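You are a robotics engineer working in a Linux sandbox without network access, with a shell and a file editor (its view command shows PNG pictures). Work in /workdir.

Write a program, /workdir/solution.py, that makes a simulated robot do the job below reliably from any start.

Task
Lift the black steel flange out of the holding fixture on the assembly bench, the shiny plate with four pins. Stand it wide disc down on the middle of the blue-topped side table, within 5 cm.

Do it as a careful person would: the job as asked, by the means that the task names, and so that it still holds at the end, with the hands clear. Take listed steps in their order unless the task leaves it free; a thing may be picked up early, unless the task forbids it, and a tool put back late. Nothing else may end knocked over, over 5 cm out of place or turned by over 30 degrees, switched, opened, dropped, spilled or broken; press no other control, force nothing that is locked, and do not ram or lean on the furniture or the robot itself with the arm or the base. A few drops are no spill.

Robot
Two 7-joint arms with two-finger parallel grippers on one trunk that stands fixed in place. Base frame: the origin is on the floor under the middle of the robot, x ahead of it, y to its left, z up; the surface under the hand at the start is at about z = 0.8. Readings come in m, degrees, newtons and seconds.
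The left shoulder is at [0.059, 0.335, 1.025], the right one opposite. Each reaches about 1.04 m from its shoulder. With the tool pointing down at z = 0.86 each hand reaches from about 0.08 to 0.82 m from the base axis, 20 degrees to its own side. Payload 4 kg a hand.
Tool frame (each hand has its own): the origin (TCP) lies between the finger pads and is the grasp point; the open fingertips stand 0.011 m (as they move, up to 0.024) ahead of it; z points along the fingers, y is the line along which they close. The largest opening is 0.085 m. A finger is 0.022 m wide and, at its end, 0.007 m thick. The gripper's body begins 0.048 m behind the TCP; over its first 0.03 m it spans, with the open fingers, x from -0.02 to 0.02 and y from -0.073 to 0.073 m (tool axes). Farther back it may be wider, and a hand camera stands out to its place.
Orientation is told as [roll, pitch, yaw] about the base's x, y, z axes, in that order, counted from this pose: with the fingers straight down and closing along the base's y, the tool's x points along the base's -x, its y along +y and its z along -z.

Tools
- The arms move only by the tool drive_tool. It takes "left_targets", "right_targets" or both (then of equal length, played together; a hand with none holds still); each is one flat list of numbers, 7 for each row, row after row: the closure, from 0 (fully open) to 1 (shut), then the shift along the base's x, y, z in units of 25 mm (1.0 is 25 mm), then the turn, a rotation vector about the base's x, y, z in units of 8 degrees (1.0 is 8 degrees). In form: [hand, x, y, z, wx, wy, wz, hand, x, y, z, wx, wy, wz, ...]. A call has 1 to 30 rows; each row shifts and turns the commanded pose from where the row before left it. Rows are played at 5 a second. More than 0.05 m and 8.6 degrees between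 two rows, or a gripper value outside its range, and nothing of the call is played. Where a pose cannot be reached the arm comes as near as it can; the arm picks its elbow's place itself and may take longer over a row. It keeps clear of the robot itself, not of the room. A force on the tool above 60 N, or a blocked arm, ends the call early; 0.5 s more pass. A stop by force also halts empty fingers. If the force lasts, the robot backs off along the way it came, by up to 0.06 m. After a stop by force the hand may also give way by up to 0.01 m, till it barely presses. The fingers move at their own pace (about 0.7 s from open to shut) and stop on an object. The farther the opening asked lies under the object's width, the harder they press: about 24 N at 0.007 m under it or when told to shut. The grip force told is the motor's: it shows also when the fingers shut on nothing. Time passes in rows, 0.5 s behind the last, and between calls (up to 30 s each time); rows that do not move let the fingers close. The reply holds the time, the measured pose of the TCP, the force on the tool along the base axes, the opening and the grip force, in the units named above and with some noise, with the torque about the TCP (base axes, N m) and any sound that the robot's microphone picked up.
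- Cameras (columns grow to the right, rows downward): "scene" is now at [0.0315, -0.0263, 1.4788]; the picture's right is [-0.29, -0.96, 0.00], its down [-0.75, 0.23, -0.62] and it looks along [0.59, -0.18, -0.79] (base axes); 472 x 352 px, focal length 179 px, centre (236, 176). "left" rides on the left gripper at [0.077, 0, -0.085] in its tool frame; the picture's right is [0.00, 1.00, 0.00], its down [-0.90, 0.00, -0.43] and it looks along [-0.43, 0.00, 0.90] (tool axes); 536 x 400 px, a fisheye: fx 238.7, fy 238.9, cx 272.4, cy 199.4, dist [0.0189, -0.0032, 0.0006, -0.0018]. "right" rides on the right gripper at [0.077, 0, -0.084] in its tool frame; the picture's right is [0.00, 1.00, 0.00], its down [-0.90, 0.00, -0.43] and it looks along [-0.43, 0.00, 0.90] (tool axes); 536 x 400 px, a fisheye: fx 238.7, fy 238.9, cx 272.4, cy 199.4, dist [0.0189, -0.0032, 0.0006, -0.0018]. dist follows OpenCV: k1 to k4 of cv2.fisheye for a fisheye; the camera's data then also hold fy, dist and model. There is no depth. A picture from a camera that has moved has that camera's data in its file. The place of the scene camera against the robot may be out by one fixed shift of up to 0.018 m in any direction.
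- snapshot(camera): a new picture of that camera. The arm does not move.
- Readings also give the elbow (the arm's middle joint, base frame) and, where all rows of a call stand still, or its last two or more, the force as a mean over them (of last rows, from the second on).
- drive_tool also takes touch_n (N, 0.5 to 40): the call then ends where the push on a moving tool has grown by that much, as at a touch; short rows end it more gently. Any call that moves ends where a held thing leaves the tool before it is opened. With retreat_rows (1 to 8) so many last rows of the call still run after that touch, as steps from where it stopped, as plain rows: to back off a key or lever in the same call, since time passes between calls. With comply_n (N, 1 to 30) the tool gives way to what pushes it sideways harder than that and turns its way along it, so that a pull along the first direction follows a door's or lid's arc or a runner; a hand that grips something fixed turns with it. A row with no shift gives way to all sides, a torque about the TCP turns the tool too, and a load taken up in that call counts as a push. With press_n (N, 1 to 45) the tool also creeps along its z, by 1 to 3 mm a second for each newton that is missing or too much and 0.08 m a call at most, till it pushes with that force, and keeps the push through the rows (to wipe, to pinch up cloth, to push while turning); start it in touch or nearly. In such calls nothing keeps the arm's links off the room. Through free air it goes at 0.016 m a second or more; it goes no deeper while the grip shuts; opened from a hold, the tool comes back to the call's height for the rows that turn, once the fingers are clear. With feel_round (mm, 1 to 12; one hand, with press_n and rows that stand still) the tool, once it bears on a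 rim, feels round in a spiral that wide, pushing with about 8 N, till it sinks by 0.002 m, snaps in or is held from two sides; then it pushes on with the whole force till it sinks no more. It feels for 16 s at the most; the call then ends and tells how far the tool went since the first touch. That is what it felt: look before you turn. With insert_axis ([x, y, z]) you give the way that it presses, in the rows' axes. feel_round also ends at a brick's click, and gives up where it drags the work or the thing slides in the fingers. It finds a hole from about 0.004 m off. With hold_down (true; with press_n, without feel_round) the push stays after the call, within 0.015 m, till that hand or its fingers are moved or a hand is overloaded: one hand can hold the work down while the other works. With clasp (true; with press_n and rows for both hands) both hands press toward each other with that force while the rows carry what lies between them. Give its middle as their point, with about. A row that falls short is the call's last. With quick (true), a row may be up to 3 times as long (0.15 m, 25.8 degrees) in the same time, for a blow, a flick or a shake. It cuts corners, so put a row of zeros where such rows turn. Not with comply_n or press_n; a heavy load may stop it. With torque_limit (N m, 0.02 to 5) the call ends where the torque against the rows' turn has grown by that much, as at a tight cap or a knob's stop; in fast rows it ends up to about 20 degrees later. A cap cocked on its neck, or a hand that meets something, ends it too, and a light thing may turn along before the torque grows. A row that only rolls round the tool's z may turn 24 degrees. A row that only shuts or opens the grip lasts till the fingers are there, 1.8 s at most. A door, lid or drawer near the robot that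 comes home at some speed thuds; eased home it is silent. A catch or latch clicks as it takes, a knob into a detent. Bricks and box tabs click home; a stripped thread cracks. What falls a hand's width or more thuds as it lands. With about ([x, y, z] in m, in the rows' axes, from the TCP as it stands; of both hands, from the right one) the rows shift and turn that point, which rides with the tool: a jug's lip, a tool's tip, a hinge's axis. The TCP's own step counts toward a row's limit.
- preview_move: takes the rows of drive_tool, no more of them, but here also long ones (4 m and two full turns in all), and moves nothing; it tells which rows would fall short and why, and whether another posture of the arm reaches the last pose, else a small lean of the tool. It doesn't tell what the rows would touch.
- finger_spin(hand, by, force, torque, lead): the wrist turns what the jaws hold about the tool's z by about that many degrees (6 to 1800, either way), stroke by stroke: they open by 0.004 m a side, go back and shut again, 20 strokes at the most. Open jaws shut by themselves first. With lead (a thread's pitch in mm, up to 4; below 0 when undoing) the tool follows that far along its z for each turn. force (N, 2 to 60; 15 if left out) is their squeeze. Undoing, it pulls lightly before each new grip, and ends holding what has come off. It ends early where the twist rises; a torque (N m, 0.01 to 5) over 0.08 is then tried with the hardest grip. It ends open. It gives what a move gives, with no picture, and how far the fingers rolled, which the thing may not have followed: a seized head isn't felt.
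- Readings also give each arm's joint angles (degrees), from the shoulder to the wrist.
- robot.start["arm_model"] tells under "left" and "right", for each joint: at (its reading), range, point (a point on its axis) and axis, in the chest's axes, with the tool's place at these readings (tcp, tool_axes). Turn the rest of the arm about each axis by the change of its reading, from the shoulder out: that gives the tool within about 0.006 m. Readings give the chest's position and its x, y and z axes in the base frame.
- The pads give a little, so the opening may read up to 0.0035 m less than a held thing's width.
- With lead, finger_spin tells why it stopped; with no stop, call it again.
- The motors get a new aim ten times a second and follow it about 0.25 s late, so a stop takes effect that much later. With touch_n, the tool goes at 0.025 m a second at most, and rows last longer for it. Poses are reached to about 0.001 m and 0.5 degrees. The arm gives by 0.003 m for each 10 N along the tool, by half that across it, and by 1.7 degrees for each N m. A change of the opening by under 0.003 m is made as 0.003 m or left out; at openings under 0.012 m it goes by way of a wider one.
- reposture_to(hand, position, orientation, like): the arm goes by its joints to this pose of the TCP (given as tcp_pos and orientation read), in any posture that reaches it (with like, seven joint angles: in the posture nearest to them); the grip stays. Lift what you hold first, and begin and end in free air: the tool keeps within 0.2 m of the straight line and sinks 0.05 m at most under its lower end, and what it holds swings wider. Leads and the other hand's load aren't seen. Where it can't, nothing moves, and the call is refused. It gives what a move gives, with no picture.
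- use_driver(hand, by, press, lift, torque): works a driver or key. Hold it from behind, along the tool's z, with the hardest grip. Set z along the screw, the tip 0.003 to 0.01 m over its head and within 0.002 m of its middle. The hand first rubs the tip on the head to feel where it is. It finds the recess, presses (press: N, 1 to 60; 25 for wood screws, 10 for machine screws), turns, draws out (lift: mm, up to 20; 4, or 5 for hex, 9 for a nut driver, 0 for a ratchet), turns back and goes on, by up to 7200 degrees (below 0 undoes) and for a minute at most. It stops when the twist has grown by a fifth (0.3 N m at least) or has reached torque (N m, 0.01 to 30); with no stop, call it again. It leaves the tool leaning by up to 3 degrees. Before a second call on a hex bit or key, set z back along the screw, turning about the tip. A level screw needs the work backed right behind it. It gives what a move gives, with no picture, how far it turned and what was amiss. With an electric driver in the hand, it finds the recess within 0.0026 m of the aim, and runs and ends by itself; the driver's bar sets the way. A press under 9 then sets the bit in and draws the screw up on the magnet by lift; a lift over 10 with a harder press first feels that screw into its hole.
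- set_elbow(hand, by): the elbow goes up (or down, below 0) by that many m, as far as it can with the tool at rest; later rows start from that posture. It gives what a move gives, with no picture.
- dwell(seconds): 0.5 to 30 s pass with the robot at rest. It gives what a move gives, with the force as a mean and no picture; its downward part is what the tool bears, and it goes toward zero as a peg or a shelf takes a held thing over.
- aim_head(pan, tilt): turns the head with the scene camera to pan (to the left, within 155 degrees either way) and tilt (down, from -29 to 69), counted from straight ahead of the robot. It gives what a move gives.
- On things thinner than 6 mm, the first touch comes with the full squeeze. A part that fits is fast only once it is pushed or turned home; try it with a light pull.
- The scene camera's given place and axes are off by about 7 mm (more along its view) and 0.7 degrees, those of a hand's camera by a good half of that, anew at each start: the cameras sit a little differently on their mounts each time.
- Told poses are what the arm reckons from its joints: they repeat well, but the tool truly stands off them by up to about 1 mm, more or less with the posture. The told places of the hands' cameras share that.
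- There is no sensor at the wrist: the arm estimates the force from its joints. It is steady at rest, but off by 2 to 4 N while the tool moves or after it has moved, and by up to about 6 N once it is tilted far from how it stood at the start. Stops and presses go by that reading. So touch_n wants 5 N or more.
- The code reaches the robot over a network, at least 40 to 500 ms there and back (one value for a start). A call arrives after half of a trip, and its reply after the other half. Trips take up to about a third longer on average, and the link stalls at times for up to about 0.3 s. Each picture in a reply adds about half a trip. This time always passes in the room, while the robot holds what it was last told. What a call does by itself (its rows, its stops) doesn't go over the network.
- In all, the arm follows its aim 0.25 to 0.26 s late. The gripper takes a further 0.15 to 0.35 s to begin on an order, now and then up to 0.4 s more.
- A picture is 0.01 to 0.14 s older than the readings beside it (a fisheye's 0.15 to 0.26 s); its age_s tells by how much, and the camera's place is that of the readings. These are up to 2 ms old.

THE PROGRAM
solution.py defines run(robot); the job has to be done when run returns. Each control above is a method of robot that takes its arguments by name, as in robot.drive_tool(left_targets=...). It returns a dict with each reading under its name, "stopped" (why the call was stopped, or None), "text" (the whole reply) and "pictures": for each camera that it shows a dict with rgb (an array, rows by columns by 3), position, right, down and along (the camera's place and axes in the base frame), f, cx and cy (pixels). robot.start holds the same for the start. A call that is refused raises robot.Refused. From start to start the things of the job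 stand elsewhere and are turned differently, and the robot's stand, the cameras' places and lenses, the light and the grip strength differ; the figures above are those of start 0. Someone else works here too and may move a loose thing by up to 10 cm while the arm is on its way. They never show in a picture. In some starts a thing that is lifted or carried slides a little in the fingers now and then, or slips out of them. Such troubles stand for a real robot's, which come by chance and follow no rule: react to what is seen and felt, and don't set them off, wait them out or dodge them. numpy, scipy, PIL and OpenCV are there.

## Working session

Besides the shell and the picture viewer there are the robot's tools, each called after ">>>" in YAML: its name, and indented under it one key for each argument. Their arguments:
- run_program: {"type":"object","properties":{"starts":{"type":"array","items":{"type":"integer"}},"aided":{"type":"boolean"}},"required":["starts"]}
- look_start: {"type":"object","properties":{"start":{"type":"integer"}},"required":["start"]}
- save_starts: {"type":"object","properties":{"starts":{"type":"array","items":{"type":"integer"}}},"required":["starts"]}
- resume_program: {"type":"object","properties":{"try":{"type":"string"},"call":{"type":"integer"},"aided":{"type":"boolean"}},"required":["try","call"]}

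Start 0 reads:
clock: 0.0
left_tcp_pos: [0.3255, 0.5573, 1.1672]
left_orientation: [0.1, 0.0, 0.1]
left_wrist_force: [0.0, 0.0, 0.0]
left_moment: [0.0, 0.0, 0.0]
left_width: 0.0851
left_finger_force: 0.0
left_joint angles: [-14.2, 4.7, 29.9, 79.8, -2.3, 96.0, -136.3]
left_elbow: [0.0951, 0.345, 1.4439]
right_tcp_pos: [0.4233, -0.1777, 1.1281]
right_orientation: [0.0, 0.0, 0.1]
right_wrist_force: [0.0, 0.0, 0.0]
right_moment: [0.0, 0.0, 0.0]
right_width: 0.0851
right_finger_force: 0.1
right_joint angles: [-4.1, 13.8, -35.6, 78.2, 8.0, 90.4, 149.5]
right_elbow: [0.1559, -0.3439, 1.4339]
chest position: [-0.0001, 0.0001, 1.0248]
chest axes: [[1.0, -0.0002, 0.0], [0.0002, 1.0, 0.0], [0.0, 0.0, 1.0]]
head pan, tilt: [-16.7, 51.9]
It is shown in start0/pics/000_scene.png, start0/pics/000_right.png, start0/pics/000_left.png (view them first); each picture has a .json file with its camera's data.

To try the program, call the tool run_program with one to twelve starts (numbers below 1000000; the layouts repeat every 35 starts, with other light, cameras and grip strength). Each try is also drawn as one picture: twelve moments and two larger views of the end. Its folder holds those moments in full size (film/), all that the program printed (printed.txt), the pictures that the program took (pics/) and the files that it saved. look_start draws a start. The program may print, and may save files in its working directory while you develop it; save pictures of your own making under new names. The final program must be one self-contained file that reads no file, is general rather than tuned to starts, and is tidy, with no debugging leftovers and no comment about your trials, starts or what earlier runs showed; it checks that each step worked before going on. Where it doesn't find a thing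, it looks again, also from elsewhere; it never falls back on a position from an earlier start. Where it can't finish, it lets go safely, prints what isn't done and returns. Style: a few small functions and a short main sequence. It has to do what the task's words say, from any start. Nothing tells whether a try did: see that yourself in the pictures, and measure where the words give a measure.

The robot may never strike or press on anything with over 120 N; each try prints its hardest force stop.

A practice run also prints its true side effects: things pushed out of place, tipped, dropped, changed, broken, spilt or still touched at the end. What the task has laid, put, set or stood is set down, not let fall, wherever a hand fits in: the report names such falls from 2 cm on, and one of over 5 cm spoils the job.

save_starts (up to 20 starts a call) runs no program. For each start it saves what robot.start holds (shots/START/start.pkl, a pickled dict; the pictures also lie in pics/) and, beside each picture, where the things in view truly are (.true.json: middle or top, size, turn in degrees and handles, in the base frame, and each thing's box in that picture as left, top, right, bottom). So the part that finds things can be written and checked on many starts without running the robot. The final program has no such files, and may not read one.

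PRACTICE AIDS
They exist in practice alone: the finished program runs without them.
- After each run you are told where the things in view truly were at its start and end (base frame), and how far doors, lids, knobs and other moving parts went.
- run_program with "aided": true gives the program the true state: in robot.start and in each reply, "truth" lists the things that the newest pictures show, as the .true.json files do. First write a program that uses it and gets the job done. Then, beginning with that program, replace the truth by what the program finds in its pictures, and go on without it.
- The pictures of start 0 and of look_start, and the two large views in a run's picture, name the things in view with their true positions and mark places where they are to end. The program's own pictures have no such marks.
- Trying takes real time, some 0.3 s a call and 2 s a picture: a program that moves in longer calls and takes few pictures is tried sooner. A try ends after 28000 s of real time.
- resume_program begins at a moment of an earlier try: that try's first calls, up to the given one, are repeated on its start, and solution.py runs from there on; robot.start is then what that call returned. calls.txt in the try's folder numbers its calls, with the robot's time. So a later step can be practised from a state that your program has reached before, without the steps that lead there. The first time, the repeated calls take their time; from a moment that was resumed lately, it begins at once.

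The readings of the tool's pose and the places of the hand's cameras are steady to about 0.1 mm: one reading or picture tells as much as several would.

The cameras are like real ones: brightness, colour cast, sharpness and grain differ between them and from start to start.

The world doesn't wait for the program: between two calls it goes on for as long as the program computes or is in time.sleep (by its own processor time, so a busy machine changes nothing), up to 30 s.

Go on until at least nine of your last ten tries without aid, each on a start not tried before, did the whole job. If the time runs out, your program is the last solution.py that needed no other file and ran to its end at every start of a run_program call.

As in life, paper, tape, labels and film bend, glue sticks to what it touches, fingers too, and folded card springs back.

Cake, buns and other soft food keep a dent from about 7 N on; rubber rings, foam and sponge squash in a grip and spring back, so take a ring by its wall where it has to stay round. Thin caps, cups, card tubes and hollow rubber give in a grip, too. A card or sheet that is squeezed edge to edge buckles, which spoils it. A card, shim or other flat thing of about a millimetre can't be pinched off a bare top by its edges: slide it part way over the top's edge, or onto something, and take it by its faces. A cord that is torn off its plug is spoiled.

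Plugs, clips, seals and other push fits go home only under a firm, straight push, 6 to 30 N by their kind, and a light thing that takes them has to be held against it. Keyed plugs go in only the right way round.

```bash
cd /workdir; ls -laR . | head -50; cat start0/pics/*.json
```

```text
.:
total 16
drwxr-xr-x  4 agent agent 4096 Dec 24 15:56 .
drwxr-xr-x 22 root  root  4096 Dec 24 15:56 ..
drwxr-xr-x  2 agent agent 4096 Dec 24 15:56 pics
drwxr-xr-x  3 agent agent 4096 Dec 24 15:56 start0

./pics:
total 8
drwxr-xr-x 2 agent agent 4096 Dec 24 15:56 .
drwxr-xr-x 4 agent agent 4096 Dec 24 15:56 ..

./start0:
total 12
drwxr-xr-x 3 agent agent 4096 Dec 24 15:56 .
drwxr-xr-x 4 agent agent 4096 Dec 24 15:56 ..
drwxr-xr-x 2 agent agent 4096 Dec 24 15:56 pics

./start0/pics:
total 800
drwxr-xr-x 2 agent agent   4096 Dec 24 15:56 .
drwxr-xr-x 3 agent agent   4096 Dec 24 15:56 ..
-rw-r--r-- 1 agent agent    273 Jan  1  1970 000_left.json
-rw-r--r-- 1 agent agent 241462 Jan  1  1970 000_left.png
-rw-r--r-- 1 agent agent    271 Jan  1  1970 000_right.json
-rw-r--r-- 1 agent agent 301131 Jan  1  1970 000_right.png
-rw-r--r-- 1 agent agent    200 Jan  1  1970 000_scene.json
-rw-r--r-- 1 agent agent 250098 Jan  1  1970 000_scene.png
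{"position": [0.2485, 0.5582, 1.2517], "right": [-0.0008, 1.0, 0.0024], "down": [0.9037, -0.0003, 0.4281], "along": [0.4281, 0.0025, -0.9037], "f": 238.7, "cx": 272.4, "cy": 199.4, "fy": 238.9, "dist": [0.0189, -0.0032, 0.0006, -0.0018], "model": "fisheye", "age_s": 0.245}{"position": [0.3468, -0.1772, 1.2119], "right": [-0.0006, 1.0, 0.0006], "down": [0.9039, 0.0003, 0.428], "along": [0.428, 0.0007, -0.9039], "f": 238.7, "cx": 272.4, "cy": 199.4, "fy": 238.9, "dist": [0.0189, -0.0032, 0.0006, -0.0018], "model": "fisheye", "age_s": 0.202}{"position": [0.0315, -0.0263, 1.4788], "right": [-0.2876, -0.9578, 0.0], "down": [-0.7535, 0.2262, -0.6173], "along": [0.5912, -0.1775, -0.7867], "f": 179.4, "cx": 236.0, "cy": 176.0, "age_s": 0.045}
```

View /workdir/start0/pics/000_scene.png

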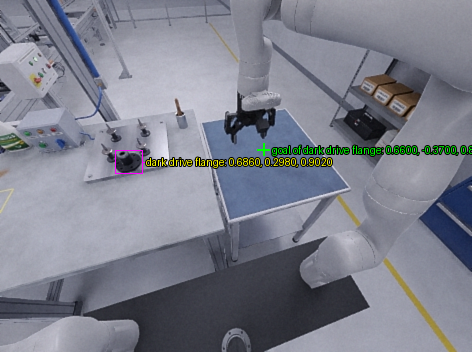

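View /workdir/start0/pics/000_right.png

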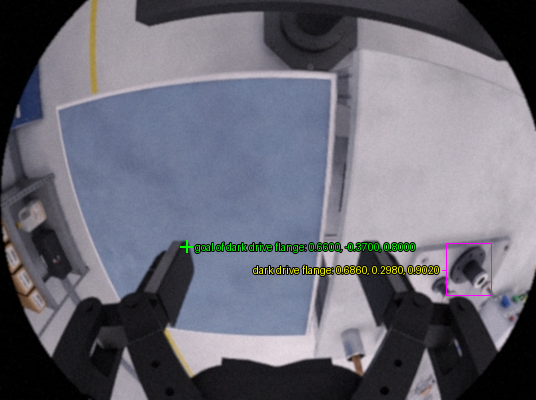

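View /workdir/start0/pics/000_left.png

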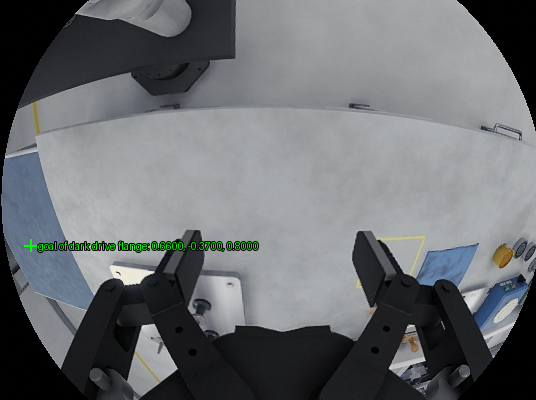

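>>> save_starts:
  starts: [0,1,2,3,4,5,6,7,8,9,10,11,12,13,14,15,16,17,18,19]

```text
shots/0: start.pkl, pics/000_scene.true.json, pics/000_right.true.json, pics/000_left.true.json
shots/1: start.pkl, pics/000_scene.true.json, pics/000_right.true.json, pics/000_left.true.json
shots/2: start.pkl, pics/000_scene.true.json, pics/000_right.true.json, pics/000_left.true.json
shots/3: start.pkl, pics/000_scene.true.json, pics/000_right.true.json, pics/000_left.true.json
shots/4: start.pkl, pics/000_scene.true.json, pics/000_right.true.json, pics/000_left.true.json
shots/5: start.pkl, pics/000_scene.true.json, pics/000_right.true.json, pics/000_left.true.json
shots/6: start.pkl, pics/000_scene.true.json, pics/000_right.true.json, pics/000_left.true.json
shots/7: start.pkl, pics/000_scene.true.json, pics/000_right.true.json, pics/000_left.true.json
shots/8: start.pkl, pics/000_scene.true.json, pics/000_right.true.json, pics/000_left.true.json
shots/9: start.pkl, pics/000_scene.true.json, pics/000_right.true.json, pics/000_left.true.json
shots/10: start.pkl, pics/000_scene.true.json, pics/000_right.true.json, pics/000_left.true.json
shots/11: start.pkl, pics/000_scene.true.json, pics/000_right.true.json, pics/000_left.true.json
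shots/12: start.pkl, pics/000_scene.true.json, pics/000_right.true.json, pics/000_left.true.json
shots/13: start.pkl, pics/000_scene.true.json, pics/000_right.true.json, pics/000_left.true.json
shots/14: start.pkl, pics/000_scene.true.json, pics/000_right.true.json, pics/000_left.true.json
shots/15: start.pkl, pics/000_scene.true.json, pics/000_right.true.json, pics/000_left.true.json
shots/16: start.pkl, pics/000_scene.true.json, pics/000_right.true.json, pics/000_left.true.json
shots/17: start.pkl, pics/000_scene.true.json, pics/000_right.true.json, pics/000_left.true.json
shots/18: start.pkl, pics/000_scene.true.json, pics/000_right.true.json, pics/000_left.true.json
shots/19: start.pkl, pics/000_scene.true.json, pics/000_right.true.json, pics/000_left.true.json
```

```bash
cd /workdir; ls shots shots/0 shots/0/pics; cat shots/0/pics/*.true.json; nproc; python3 -c "import cv2,scipy,numpy;print(cv2.__version__,scipy.__version__,numpy.__version__)"; python3 --version
```

```text
shots:
0
1
10
11
12
13
14
15
16
17
18
19
2
3
4
5
6
7
8
9

shots/0:
pics
start.pkl

shots/0/pics:
000_left.json
000_left.png
000_left.true.json
000_right.json
000_right.png
000_right.true.json
000_scene.json
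000_scene.png
000_scene.true.json
{"time_s": 0.0, "things": [{"name": "dark drive flange", "centre": [0.686, 0.298, 0.902], "size": [0.112, 0.11, 0.065], "yaw": 85.0, "tilt": 0, "foot_top_z": [0.87, 0.935]}, {"name": "side table", "top": [0.66, -0.37, 0.8], "size": [0.56, 0.66], "yaw": -90.0}]}{"time_s": 0.0, "things": [{"name": "dark drive flange", "centre": [0.686, 0.298, 0.902], "size": [0.112, 0.11, 0.065], "yaw": 85.0, "tilt": 0, "foot_top_z": [0.87, 0.935], "box": [446, 243, 491, 295]}, {"name": "side table", "top": [0.66, -0.37, 0.8], "size": [0.56, 0.66], "yaw": -90.0}]}{"time_s": 0.0, "things": [{"name": "dark drive flange", "centre": [0.686, 0.298, 0.902], "size": [0.112, 0.11, 0.065], "yaw": 85.0, "tilt": 0, "foot_top_z": [0.87, 0.935], "box": [115, 150, 142, 173]}, {"name": "side table", "top": [0.66, -0.37, 0.8], "size": [0.56, 0.66], "yaw": -90.0}]}2
4.12.0 1.16.1 2.3.5
Python 3.13.15
```

>>> save_starts:
  starts: [20,21,22,23,24,25,26,27,28,29,30,31,32,33,34]

```text
shots/20: start.pkl, pics/000_scene.true.json, pics/000_right.true.json, pics/000_left.true.json
shots/21: start.pkl, pics/000_scene.true.json, pics/000_right.true.json, pics/000_left.true.json
shots/22: start.pkl, pics/000_scene.true.json, pics/000_right.true.json, pics/000_left.true.json
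shots/23: start.pkl, pics/000_scene.true.json, pics/000_right.true.json, pics/000_left.true.json
shots/24: start.pkl, pics/000_scene.true.json, pics/000_right.true.json, pics/000_left.true.json
shots/25: start.pkl, pics/000_scene.true.json, pics/000_right.true.json, pics/000_left.true.json
shots/26: start.pkl, pics/000_scene.true.json, pics/000_right.true.json, pics/000_left.true.json
shots/27: start.pkl, pics/000_scene.true.json, pics/000_right.true.json, pics/000_left.true.json
shots/28: start.pkl, pics/000_scene.true.json, pics/000_right.true.json, pics/000_left.true.json
shots/29: start.pkl, pics/000_scene.true.json, pics/000_right.true.json, pics/000_left.true.json
shots/30: start.pkl, pics/000_scene.true.json, pics/000_right.true.json, pics/000_left.true.json
shots/31: start.pkl, pics/000_scene.true.json, pics/000_right.true.json, pics/000_left.true.json
shots/32: start.pkl, pics/000_scene.true.json, pics/000_right.true.json, pics/000_left.true.json
shots/33: start.pkl, pics/000_scene.true.json, pics/000_right.true.json, pics/000_left.true.json
shots/34: start.pkl, pics/000_scene.true.json, pics/000_right.true.json, pics/000_left.true.json
```

```bash
cd /workdir; cat > show.py <<'E'
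import pickle,json,sys,os
import numpy as np
for s in range(35):
    if not os.path.exists(f'shots/{s}'): continue
    st=pickle.load(open(f'shots/{s}/start.pkl','rb'))
    T={}
    for c in ['scene','left','right']:
        for t in json.load(open(f'shots/{s}/pics/000_{c}.true.json'))['things']:
            T[t['name']]=t
    f=T.get('dark drive flange',{}); tb=T.get('side table',{})
    print(s,f.get('centre'),f.get('size'),f.get('yaw'),f.get('foot_top_z'),'|',tb.get('top'),tb.get('size'),tb.get('yaw'),'|',st['left_tcp_pos'],st['right_tcp_pos'],st['head pan, tilt'],[k for k in T if k not in('dark drive flange','side table')])
st=pickle.load(open(f'shots/0/start.pkl','rb'))
for k,v in st.items():
    if k!='pictures': print(k,repr(v))
print({c:{k:(v if k!='rgb' else v.shape) for k,v in p.items()} for c,p in st['pictures'].items()})
E
python3 show.py
```

```text
0 [0.686, 0.298, 0.902] [0.112, 0.11, 0.065] 85.0 [0.87, 0.935] | [0.66, -0.37, 0.8] [0.56, 0.66] -90.0 | [0.3255, 0.5573, 1.1672] [0.4233, -0.1777, 1.1281] [-16.7, 51.9] []
1 [0.79, 0.25, 0.902] [0.112, 0.11, 0.065] -90.0 [0.87, 0.935] | [0.66, -0.42, 0.8] [0.56, 0.66] -90.0 | [0.3396, 0.5386, 1.0905] [0.3999, -0.2283, 1.1678] [-21.3, 59.6] []
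2 [0.79, 0.3, 0.902] [0.112, 0.11, 0.065] -90.0 [0.87, 0.935] | [0.66, -0.37, 0.8] [0.56, 0.66] -90.0 | [0.3267, 0.5573, 1.1813] [0.4276, -0.1691, 1.0911] [-12.7, 46.1] []
3 [0.79, 0.3, 0.902] [0.112, 0.11, 0.065] -90.0 [0.87, 0.935] | [0.66, -0.37, 0.8] [0.56, 0.66] -90.0 | [0.3263, 0.557, 1.1612] [0.3938, -0.2371, 1.1836] [-11.0, 48.3] []
4 [0.79, 0.3, 0.902] [0.112, 0.11, 0.065] -90.0 [0.87, 0.935] | [0.66, -0.37, 0.8] [0.56, 0.66] -90.0 | [0.3211, 0.5573, 1.1157] [0.3989, -0.2289, 1.1816] [-13.3, 60.2] []
5 [0.581, -0.405, 0.902] [0.112, 0.11, 0.065] 106.0 [0.87, 0.935] | [0.74, 0.27, 0.8] [0.56, 0.66] 90.0 | [0.3497, 0.1386, 1.1786] [0.4083, -0.2104, 1.1484] [-0.4, 42.1] ['grease brush', 'brush pot']
6 [0.79, 0.25, 0.902] [0.112, 0.11, 0.065] -90.0 [0.87, 0.935] | [0.66, -0.42, 0.8] [0.56, 0.66] -90.0 | [0.3381, 0.5396, 1.0917] [0.3409, -0.1585, 1.2066] [-13.8, 57.2] []
7 [0.809, 0.285, 0.902] [0.112, 0.11, 0.065] -179.0 [0.87, 0.935] | [0.66, -0.42, 0.8] [0.56, 0.66] -90.0 | [0.3354, 0.5458, 1.1891] [0.3293, -0.1814, 1.1804] [-15.2, 50.1] []
8 [0.84, 0.35, 0.902] [0.112, 0.11, 0.065] -90.0 [0.87, 0.935] | [0.71, -0.32, 0.8] [0.56, 0.66] -90.0 | [0.3046, 0.5744, 1.1539] [0.3464, -0.1471, 1.1725] [-12.3, 56.3] []
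9 [0.54, -0.567, 0.902] [0.112, 0.11, 0.065] -92.0 [0.87, 0.935] | [0.69, 0.22, 0.8] [0.56, 0.66] 90.0 | [0.4593, 0.014, 1.1681] [0.3539, -0.2928, 1.1879] [-7.3, 51.7] ['grease brush', 'brush pot']
10 [0.84, 0.25, 0.902] [0.112, 0.11, 0.065] -90.0 [0.87, 0.935] | [0.71, -0.42, 0.8] [0.56, 0.66] -90.0 | [0.3388, 0.5411, 1.1706] [0.401, -0.2243, 1.1806] [-16.9, 44.3] []
11 [0.79, 0.35, 0.902] [0.112, 0.11, 0.065] -90.0 [0.87, 0.935] | [0.66, -0.32, 0.8] [0.56, 0.66] -90.0 | [0.3102, 0.5747, 1.1734] [0.4396, -0.1342, 1.1312] [-11.5, 44.2] []
12 [0.799, 0.369, 0.902] [0.112, 0.11, 0.065] 90.0 [0.87, 0.935] | [0.66, -0.32, 0.8] [0.56, 0.66] -90.0 | [0.307, 0.5779, 1.1822] [0.4287, -0.1662, 1.1144] [-11.5, 53.6] []
13 [0.802, 0.302, 0.902] [0.112, 0.11, 0.065] 85.0 [0.87, 0.935] | [0.66, -0.37, 0.8] [0.56, 0.66] -90.0 | [0.326, 0.5575, 1.1864] [0.3437, -0.1522, 1.2033] [-12.8, 54.8] []
14 [0.79, 0.3, 0.902] [0.112, 0.11, 0.065] -90.0 [0.87, 0.935] | [0.66, -0.37, 0.8] [0.56, 0.66] -90.0 | [0.3223, 0.5581, 1.1167] [0.3352, -0.1692, 1.1952] [-16.2, 44.4] []
15 [0.79, 0.3, 0.902] [0.112, 0.11, 0.065] -90.0 [0.87, 0.935] | [0.66, -0.37, 0.8] [0.56, 0.66] -90.0 | [0.3259, 0.5572, 1.1695] [0.4317, -0.1581, 1.1197] [-12.3, 57.7] []
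16 [0.79, 0.35, 0.902] [0.112, 0.11, 0.065] -90.0 [0.87, 0.935] | [0.66, -0.32, 0.8] [0.56, 0.66] -90.0 | [0.3102, 0.5747, 1.1921] [0.4375, -0.1393, 1.1329] [-8.3, 58.2] []
17 [0.79, 0.3, 0.902] [0.112, 0.11, 0.065] -90.0 [0.87, 0.935] | [0.66, -0.37, 0.8] [0.56, 0.66] -90.0 | [0.3238, 0.5575, 1.0907] [0.4232, -0.18, 1.0911] [-11.0, 49.7] []
18 [0.84, 0.35, 0.902] [0.112, 0.11, 0.065] -90.0 [0.87, 0.935] | [0.71, -0.32, 0.8] [0.56, 0.66] -90.0 | [0.3084, 0.5747, 1.1487] [0.4242, -0.1781, 1.1191] [-7.0, 43.2] []
19 [0.79, 0.35, 0.902] [0.112, 0.11, 0.065] -90.0 [0.87, 0.935] | [0.66, -0.32, 0.8] [0.56, 0.66] -90.0 | [0.3065, 0.5755, 1.1355] [0.4273, -0.1679, 1.1123] [-12.2, 51.5] []
20 [0.79, 0.25, 0.902] [0.112, 0.11, 0.065] -90.0 [0.87, 0.935] | [0.66, -0.42, 0.8] [0.56, 0.66] -90.0 | [0.3389, 0.54, 1.1173] [0.3869, -0.248, 1.1313] [-15.4, 48.6] []
21 [0.79, 0.3, 0.902] [0.112, 0.11, 0.065] -90.0 [0.87, 0.935] | [0.66, -0.37, 0.8] [0.56, 0.66] -90.0 | [0.3267, 0.5569, 1.1578] [0.4301, -0.1626, 1.1122] [-13.5, 55.8] []
22 [0.807, 0.365, 0.902] [0.112, 0.11, 0.065] -84.0 [0.87, 0.935] | [0.66, -0.32, 0.8] [0.56, 0.66] -90.0 | [0.3063, 0.578, 1.1494] [0.4207, -0.1864, 1.1344] [-10.5, 59.5] []
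23 [0.79, 0.3, 0.902] [0.112, 0.11, 0.065] -90.0 [0.87, 0.935] | [0.66, -0.37, 0.8] [0.56, 0.66] -90.0 | [0.3241, 0.5581, 1.0913] [0.4139, -0.2005, 1.1357] [-14.9, 47.3] []
24 [0.84, 0.3, 0.902] [0.112, 0.11, 0.065] -90.0 [0.87, 0.935] | [0.71, -0.37, 0.8] [0.56, 0.66] -90.0 | [0.3226, 0.5592, 1.0913] [0.4165, -0.1949, 1.1153] [-12.2, 44.0] []
25 [0.79, 0.25, 0.902] [0.112, 0.11, 0.065] -90.0 [0.87, 0.935] | [0.66, -0.42, 0.8] [0.56, 0.66] -90.0 | [0.3382, 0.5396, 1.114] [0.4202, -0.188, 1.1259] [-11.8, 52.1] []
26 [0.817, 0.334, 0.902] [0.112, 0.11, 0.065] -95.0 [0.87, 0.935] | [0.66, -0.32, 0.8] [0.56, 0.66] -90.0 | [0.3101, 0.5727, 1.1557] [0.3451, -0.1495, 1.1884] [-10.0, 48.5] []
27 [0.79, 0.3, 0.902] [0.112, 0.11, 0.065] -90.0 [0.87, 0.935] | [0.66, -0.37, 0.8] [0.56, 0.66] -90.0 | [0.3255, 0.5575, 1.152] [0.3308, -0.1775, 1.2089] [-15.9, 61.9] []
28 [0.815, 0.309, 0.902] [0.112, 0.11, 0.065] 89.0 [0.87, 0.935] | [0.66, -0.37, 0.8] [0.56, 0.66] -90.0 | [0.3217, 0.5596, 1.1157] [0.3361, -0.1688, 1.1899] [-16.0, 54.3] []
29 [0.79, 0.25, 0.902] [0.112, 0.11, 0.065] -90.0 [0.87, 0.935] | [0.66, -0.42, 0.8] [0.56, 0.66] -90.0 | [0.3396, 0.54, 1.091] [0.4109, -0.2068, 1.1177] [-17.6, 45.1] []
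30 [0.84, 0.3, 0.902] [0.112, 0.11, 0.065] -90.0 [0.87, 0.935] | [0.71, -0.37, 0.8] [0.56, 0.66] -90.0 | [0.3233, 0.5589, 1.1465] [0.3228, -0.1932, 1.2048] [-11.9, 46.5] []
31 [0.79, 0.35, 0.902] [0.112, 0.11, 0.065] -90.0 [0.87, 0.935] | [0.66, -0.32, 0.8] [0.56, 0.66] -90.0 | [0.3098, 0.575, 1.1812] [0.3464, -0.1475, 1.2018] [-7.8, 56.1] []
32 [0.84, 0.3, 0.902] [0.112, 0.11, 0.065] -90.0 [0.87, 0.935] | [0.71, -0.37, 0.8] [0.56, 0.66] -90.0 | [0.3235, 0.5589, 1.1479] [0.4062, -0.2164, 1.1132] [-12.0, 48.5] []
33 [0.79, 0.3, 0.902] [0.112, 0.11, 0.065] -90.0 [0.87, 0.935] | [0.66, -0.37, 0.8] [0.56, 0.66] -90.0 | [0.3237, 0.5578, 1.1145] [0.3916, -0.2394, 1.1884] [-13.7, 48.1] []
34 [0.79, 0.3, 0.902] [0.112, 0.11, 0.065] -90.0 [0.87, 0.935] | [0.66, -0.37, 0.8] [0.56, 0.66] -90.0 | [0.3238, 0.558, 1.1329] [0.353, -0.1296, 1.1698] [-12.9, 46.6] []
stopped None
text 'clock: 0.0\nleft_tcp_pos: [0.3255, 0.5573, 1.1672]\nleft_orientation: [0.1, 0.0, 0.1]\nleft_wrist_force: [0.0, 0.0, 0.0]\nleft_moment: [0.0, 0.0, 0.0]\nleft_width: 0.0851\nleft_finger_force: 0.0\nleft_joint angles: [-14.2, 4.7, 29.9, 79.8, -2.3, 96.0, -136.3]\nleft_elbow: [0.0951, 0.345, 1.4439]\nright_tcp_pos: [0.4233, -0.1777, 1.1281]\nright_orientation: [0.0, 0.0, 0.1]\nright_wrist_force: [0.0, 0.0, 0.0]\nright_moment: [0.0, 0.0, 0.0]\nright_width: 0.0851\nright_finger_force: 0.1\nright_joint angles: [-4.1, 13.8, -35.6, 78.2, 8.0, 90.4, 149.5]\nright_elbow: [0.1559, -0.3439, 1.4339]\nchest position: [-0.0001, 0.0001, 1.0248]\nchest axes: [[1.0, -0.0002, 0.0], [0.0002, 1.0, 0.0], [0.0, 0.0, 1.0]]\nhead pan, tilt: [-16.7, 51.9]'
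clock 0.0
left_tcp_pos [0.3255, 0.5573, 1.1672]
left_orientation [0.1, 0.0, 0.1]
left_wrist_force [0.0, 0.0, 0.0]
left_moment [0.0, 0.0, 0.0]
left_width 0.0851
left_finger_force 0.0
left_joint angles [-14.2, 4.7, 29.9, 79.8, -2.3, 96.0, -136.3]
left_elbow [0.0951, 0.345, 1.4439]
right_tcp_pos [0.4233, -0.1777, 1.1281]
right_orientation [0.0, 0.0, 0.1]
right_wrist_force [0.0, 0.0, 0.0]
right_moment [0.0, 0.0, 0.0]
right_width 0.0851
right_finger_force 0.1
right_joint angles [-4.1, 13.8, -35.6, 78.2, 8.0, 90.4, 149.5]
right_elbow [0.1559, -0.3439, 1.4339]
chest position [-0.0001, 0.0001, 1.0248]
chest axes [[1.0, -0.0002, 0.0], [0.0002, 1.0, 0.0], [0.0, 0.0, 1.0]]
head pan, tilt [-16.7, 51.9]
arm_model {'left': {'at': [-14.24, 4.7, 29.88, 79.84, -2.29, 96.0, -136.32], 'range': [[-175.0, 175.0], [-126.0, 126.0], [-175.0, 175.0], [2.0, 145.0], [-175.0, 175.0], [-117.0, 117.0], [-175.0, 175.0]], 'point': [[0.06, 0.33, -0.1284], [0.0587, 0.3352, 0.0], [0.0738, 0.3456, 0.2097], [0.0949, 0.3453, 0.4191], [0.249, 0.4841, 0.4409], [0.3251, 0.5569, 0.4521], [0.3253, 0.557, 0.2847]], 'axis': [[0.0, 0.0, -1.0], [-0.246, 0.9693, 0.0], [0.0794, 0.0201, 0.9966], [-0.6945, 0.7183, 0.0408], [0.7179, 0.6881, 0.1059], [-0.692, 0.7219, 0.001], [0.0003, 0.0017, -1.0]], 'slides': [False, False, False, False, False, False, False], 'tcp': [0.3254, 0.5573, 0.1426], 'tool_axes': [[-1.0, -0.0019, -0.0003], [-0.0019, 1.0, 0.0017], [0.0003, 0.0017, -1.0]]}, 'right': {'at': [-4.1, 13.84, -35.59, 78.22, 8.0, 90.43, 149.47], 'range': [[-175.0, 175.0], [-126.0, 126.0], [-175.0, 175.0], [2.0, 145.0], [-175.0, 175.0], [-117.0, 117.0], [-175.0, 175.0]], 'point': [[0.06, -0.33, -0.1284], [0.0596, -0.3354, 0.0], [0.1093, -0.3453, 0.2043], [0.1563, -0.3435, 0.4094], [0.3324, -0.2319, 0.412], [0.4235, -0.1777,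 0.4128], [0.4234, -0.1776, 0.2453]], 'axis': [[0.0, 0.0, 1.0], [0.0715, 0.9974, 0.0], [-0.2385, 0.0171, -0.971], [-0.5055, 0.8515, 0.1392], [-0.8604, -0.5096, -0.0078], [-0.5096, 0.8604, 0.0], [-0.0003, -0.0002, 1.0]], 'slides': [False, False, False, False, False, False, False], 'tcp': [0.4235, -0.1775, 0.1033], 'tool_axes': [[-1.0, -0.0018, -0.0003], [-0.0018, 1.0, 0.0002], [0.0003, 0.0002, -1.0]]}}
{'scene': {'position': array([ 0.0315, -0.0263,  1.4788]), 'right': array([-0.2876, -0.9578,  0.    ]), 'down': array([-0.7535,  0.2262, -0.6173]), 'along': array([ 0.5912, -0.1775, -0.7867]), 'f': 179.4, 'cx': 236.0, 'cy': 176.0, 'age_s': 0.045, 'rgb': (352, 472, 3)}, 'right': {'position': array([ 0.3468, -0.1772,  1.2119]), 'right': array([-6.e-04,  1.e+00,  6.e-04]), 'down': array([9.039e-01, 3.000e-04, 4.280e-01]), 'along': array([ 4.280e-01,  7.000e-04, -9.039e-01]), 'f': 238.7, 'cx': 272.4, 'cy': 199.4, 'fy': 238.9, 'dist': array([ 0.0189, -0.0032,  0.0006, -0.0018]), 'model': 'fisheye', 'age_s': 0.202, 'rgb': (400, 536, 3)}, 'left': {'position': array([0.2485, 0.5582, 1.2517]), 'right': array([-8.0e-04,  1.0e+00,  2.4e-03]), 'down': array([ 9.037e-01, -3.000e-04,  4.281e-01]), 'along': array([ 0.4281,  0.0025, -0.9037]), 'f': 238.7, 'cx': 272.4, 'cy': 199.4, 'fy': 238.9, 'dist': array([ 0.0189, -0.0032,  0.0006, -0.0018]), 'model': 'fisheye', 'age_s': 0.245, 'rgb': (400, 536, 3)}}
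```

```bash
cd /workdir; mkdir -p v; cat > mont.py <<'E'
import pickle,sys,cv2,numpy as np
def mont(ims,n,out,scale=1):
    h=max(i.shape[0] for i in ims); w=max(i.shape[1] for i in ims)
    r=(len(ims)+n-1)//n
    M=np.zeros((r*h,n*w,3),np.uint8)
    for k,i in enumerate(ims):
        M[k//n*h:k//n*h+i.shape[0],k%n*w:k%n*w+i.shape[1]]=i
    if scale!=1: M=cv2.resize(M,None,fx=scale,fy=scale,interpolation=cv2.INTER_CUBIC if scale>1 else cv2.INTER_AREA)
    cv2.imwrite(out,M[:,:,::-1])
if __name__=='__main__':
    for j in range(3):
        ims=[]
        for s in range(j*12,min(35,j*12+12)):
            i=pickle.load(open(f'shots/{s}/start.pkl','rb'))['pictures']['scene']['rgb'].copy()
            cv2.putText(i,str(s),(5,20),0,.7,(255,0,0),2); ims.append(i)
        mont(ims,4,f'v/scene{j}.png')
E
python3 mont.py
```

```text
(no output)
```

View /workdir/v/scene0.png

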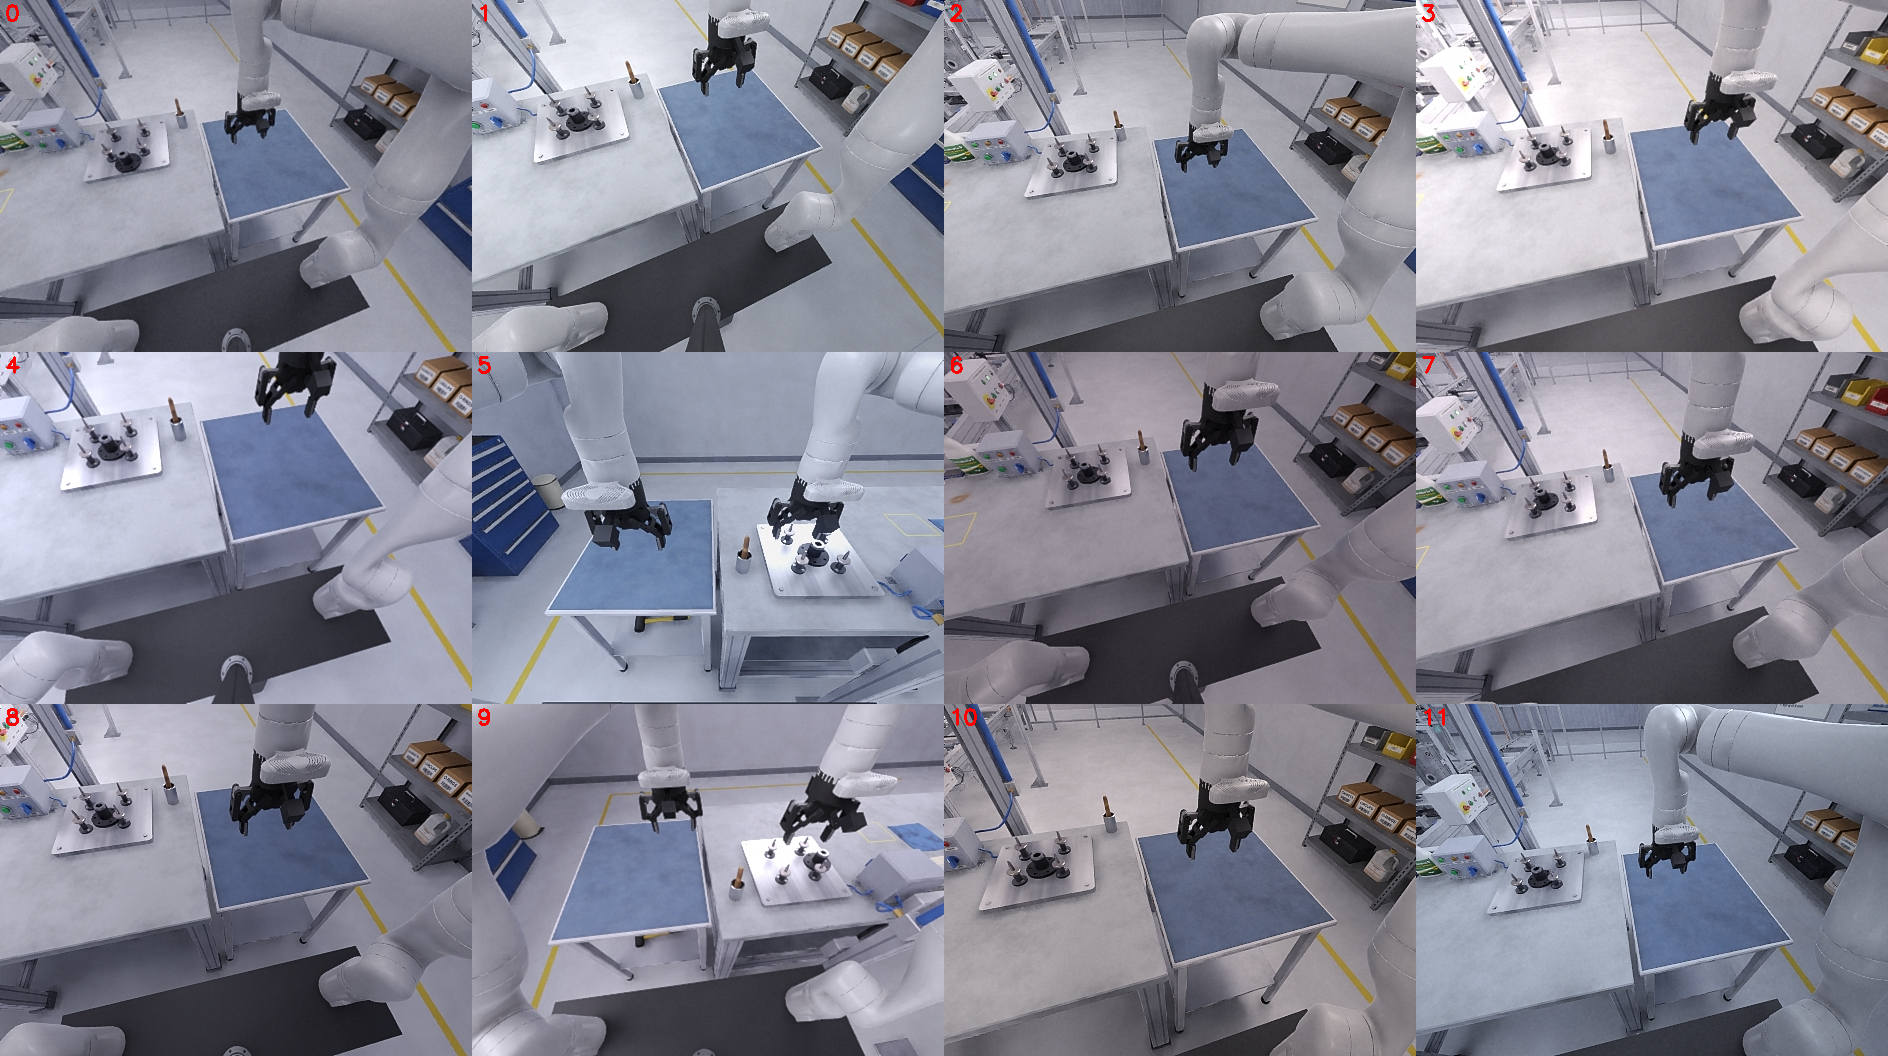

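View /workdir/v/scene1.png

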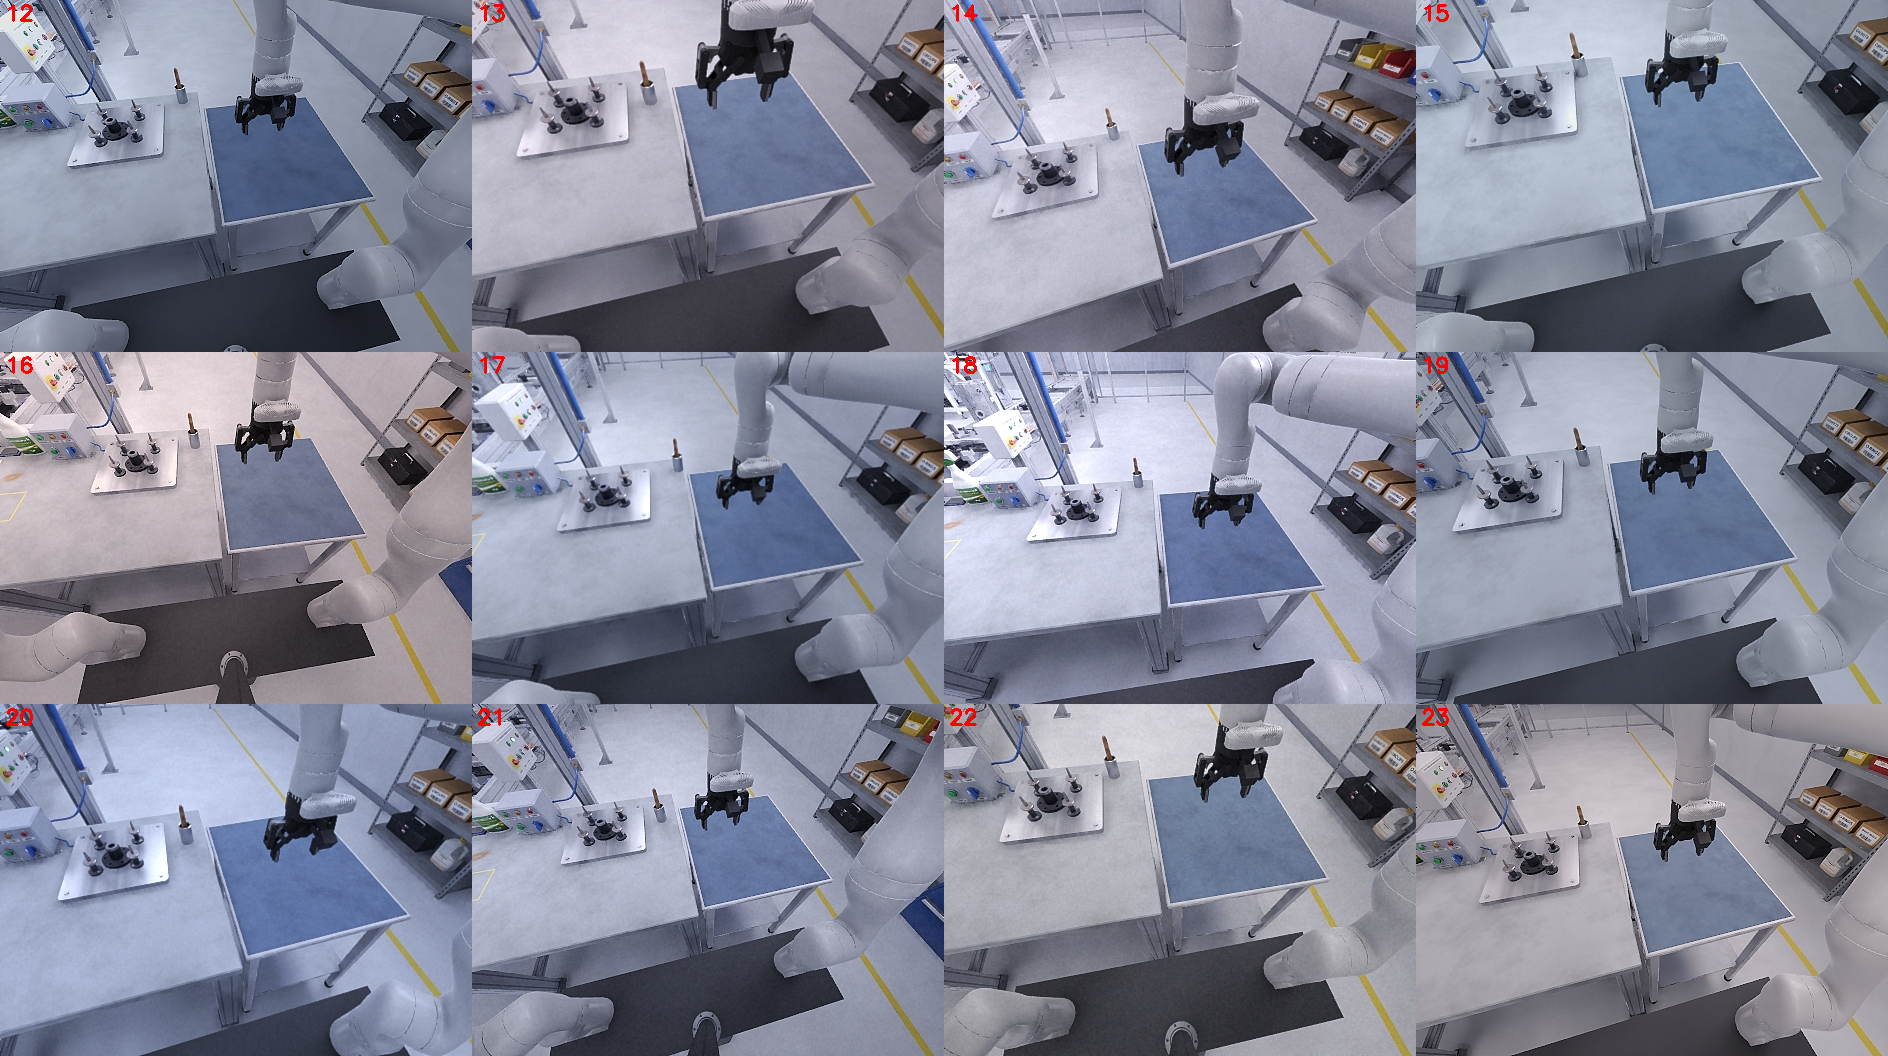

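View /workdir/v/scene2.png

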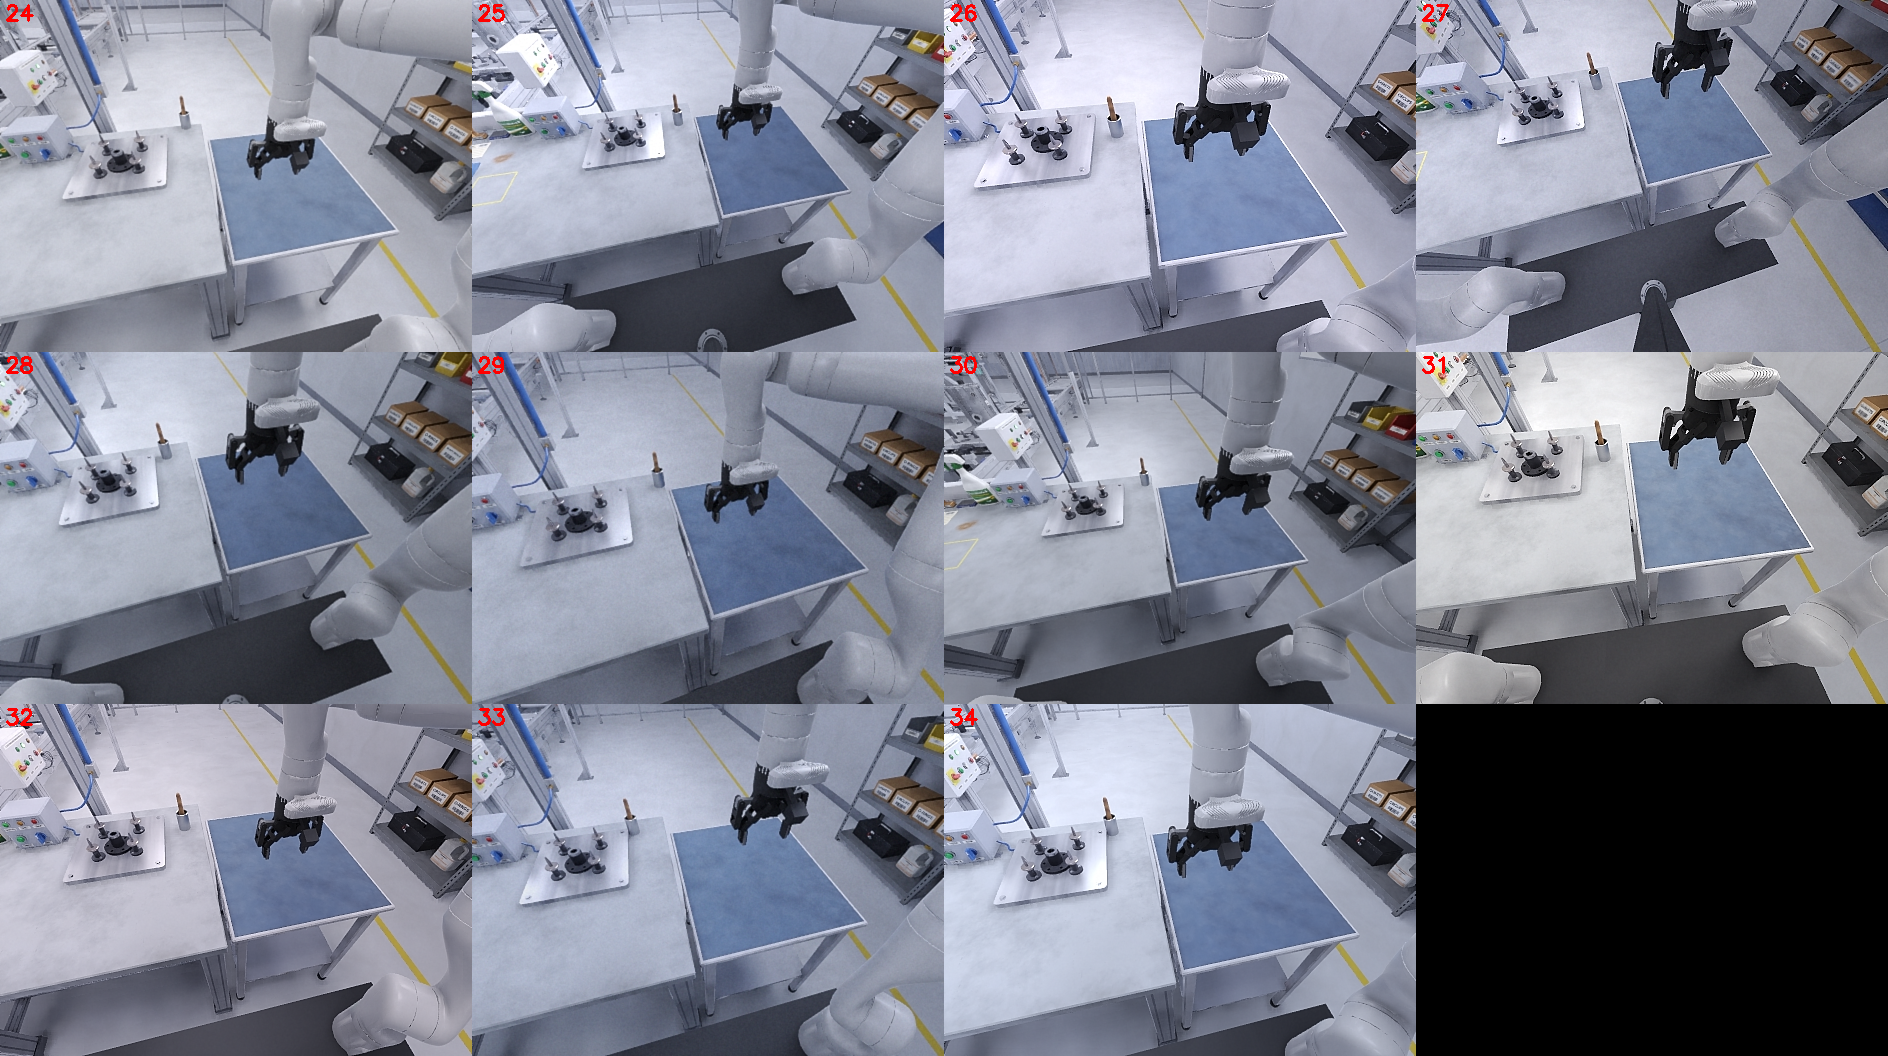

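```bash
cd /workdir; cat > solution.py <<'E'
import numpy as np, pickle
from scipy.spatial.transform import Rotation as Rot
R0=np.diag([-1.,1,-1])
def pose(r,h):
    return np.array(r[h+'_tcp_pos']), Rot.from_euler('xyz',r[h+'_orientation'],degrees=True).as_matrix()@R0
def tool(yaw,tilt,roll=0):
    return (Rot.from_euler('z',yaw,degrees=True)*Rot.from_euler('y',-tilt,degrees=True)*Rot.from_euler('z',roll,degrees=True)).as_matrix()@R0
def rows(r,h,p,R,g,step=0.035):
    p0,Ra=pose(r,h); d=np.array(p)-p0; w=Rot.from_matrix(R@Ra.T).as_rotvec(degrees=True)
    n=int(max(1,np.ceil(np.linalg.norm(d)/step),np.ceil(np.linalg.norm(w)/8)))
    return [g,*(d/n/0.025),*(w/n/8)]*n
def run(robot):
    r=robot.start; log=[]
    f=[t for t in r['truth'] if 'flange' in t['name']][0]['centre']; f=np.array(f)
    h='left'
    def go(p,R):
        nonlocal r
        rw=[float(x) for x in rows(r,h,p,R,0)]
        pv=robot.preview_move(left_targets=rw); print('PREVIEW',pv)
        r=robot.drive_tool(left_targets=rw); print(r['text'],list(r['pictures']), list(r))
        if h not in r['pictures']:
            s=robot.snapshot(camera=h); print(s['text'], list(s)); log.append(s)
        else: log.append(r)
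    go([0.55,0.35,1.15],tool(0,0,90))
    go(f+[-0.15,0,0.2],tool(0,20,175))
    go(f+[-0.06,0,0.14],tool(0,25,180))
    go(f+[-0.03,0,0.09],tool(0,25,180))
    go(f+[-0.14,0,0.09],tool(0,60,180))
    go(f+[-0.2,0,0.03],tool(0,70,180))
    go(f+[-0.12,-0.12,0.09],tool(45,60,180))
    r=robot.aim_head(pan=20,tilt=40); print(r['text'],list(r['pictures']))
    pickle.dump(log,open('log.pkl','wb'))
E
```

```text
(no output)
```

>>> run_program:
  starts: [2]
  aided: true

```text
start 2: the program ran to its end; ended at 15 s after 22 calls; force stops 0; side effects: none; picture: runs/003_start2/film.png
truly, at the start (base frame, m): dark drive flange middle [0.79, 0.3, 0.902], turned -90.0 degrees; side table top [0.66, -0.37, 0.8], turned -90.0 degrees
truly, at the end (base frame, m): dark drive flange middle [0.79, 0.3, 0.902], turned -90.0 degrees; side table top [0.66, -0.37, 0.8], turned -90.0 degrees
 'truth': [{'name': 'dark drive flange', 'centre': [0.79, 0.3, 0.902], 'size': [0.112, 0.11, 0.065], 'yaw': -90.0, 'tilt': 0, 'foot_top_z': [0.87, 0.935]}, {'name': 'side table', 'top': [0.66, -0.37, 0.8], 'size': [0.56, 0.66], 'yaw': -90.0}], 'pictures': {}}
clock: 13.0
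left_tcp_pos: [0.4639, 0.4285, 1.1524]
left_orientation: [-1.9, -0.3, 57.3]
left_wrist_force: [-1.1, 0.6, 1.0]
left_moment: [-0.22, -0.13, 0.03]
left_width: 0.0853
left_finger_force: 0.0
left_joint angles: [31.6, 44.7, 113.3, 73.8, -49.1, 117.6, -175.2]
left_elbow: [0.323, 0.185, 1.3201]
left hand out of reach, approached as far as the arm can: row 1 (row 1: joint 6, 7 at its end (1 is at the shoulder); short by 0.015 m and 7.0 degrees)
right_tcp_pos: [0.4276, -0.1691, 1.0911]
right_orientation: [0.0, 0.0, 0.0]
right_wrist_force: [-0.7, -0.4, -0.5]
right_moment: [0.06, -0.24, -0.04]
right_width: 0.0853
right_finger_force: 0.1
right_joint angles: [-11.3, 17.8, -48.3, 83.1, 13.2, 84.9, 143.3]
right_elbow: [0.1799, -0.362, 1.427]
left joints allow a turn about the tool's z of: [360.0, 0.0]
chest position: [0.0002, -0.0001, 1.0249]
chest axes: [[1.0, 0.0, 0.0], [0.0, 1.0, 0.0], [0.0, 0.0, 1.0]]
head pan, tilt: [-12.7, 46.1] [] ['stopped', 'text', 'clock', 'left_tcp_pos', 'left_orientation', 'left_wrist_force', 'left_moment', 'left_width', 'left_finger_force', 'left_joint angles', 'left_elbow', 'left hand out of reach, approached as far as the arm can', 'right_tcp_pos', 'right_orientation', 'right_wrist_force', 'right_moment', 'right_width', 'right_finger_force', 'right_joint angles', 'right_elbow', "left joints allow a turn about the tool's z of", 'chest position', 'chest axes', 'head pan, tilt', 'truth', 'pictures']
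taken ['stopped', 'text', 'taken', 'truth', 'pictures']
clock: 14.9
left_tcp_pos: [0.4639, 0.4285, 1.1526]
left_orientation: [-1.9, -0.3, 57.2]
left_wrist_force: [-1.1, 0.8, 1.0]
left_moment: [-0.24, -0.12, 0.02]
left_width: 0.0853
left_finger_force: 0.1
left_joint angles: [31.6, 44.7, 113.2, 73.8, -49.1, 117.6, -175.2]
left_elbow: [0.323, 0.185, 1.3201]
right_tcp_pos: [0.4276, -0.1691, 1.0911]
right_orientation: [0.0, 0.0, 0.0]
right_wrist_force: [-0.7, -0.4, -0.4]
right_moment: [0.05, -0.24, -0.04]
right_width: 0.0853
right_finger_force: 0.1
right_joint angles: [-11.3, 17.8, -48.3, 83.1, 13.2, 84.9, 143.3]
right_elbow: [0.1799, -0.362, 1.427]
chest position: [0.0002, -0.0001, 1.0249]
chest axes: [[1.0, 0.0, 0.0], [0.0, 1.0, 0.0], [0.0, 0.0, 1.0]]
head pan, tilt: [20.0, 40.0] []
```

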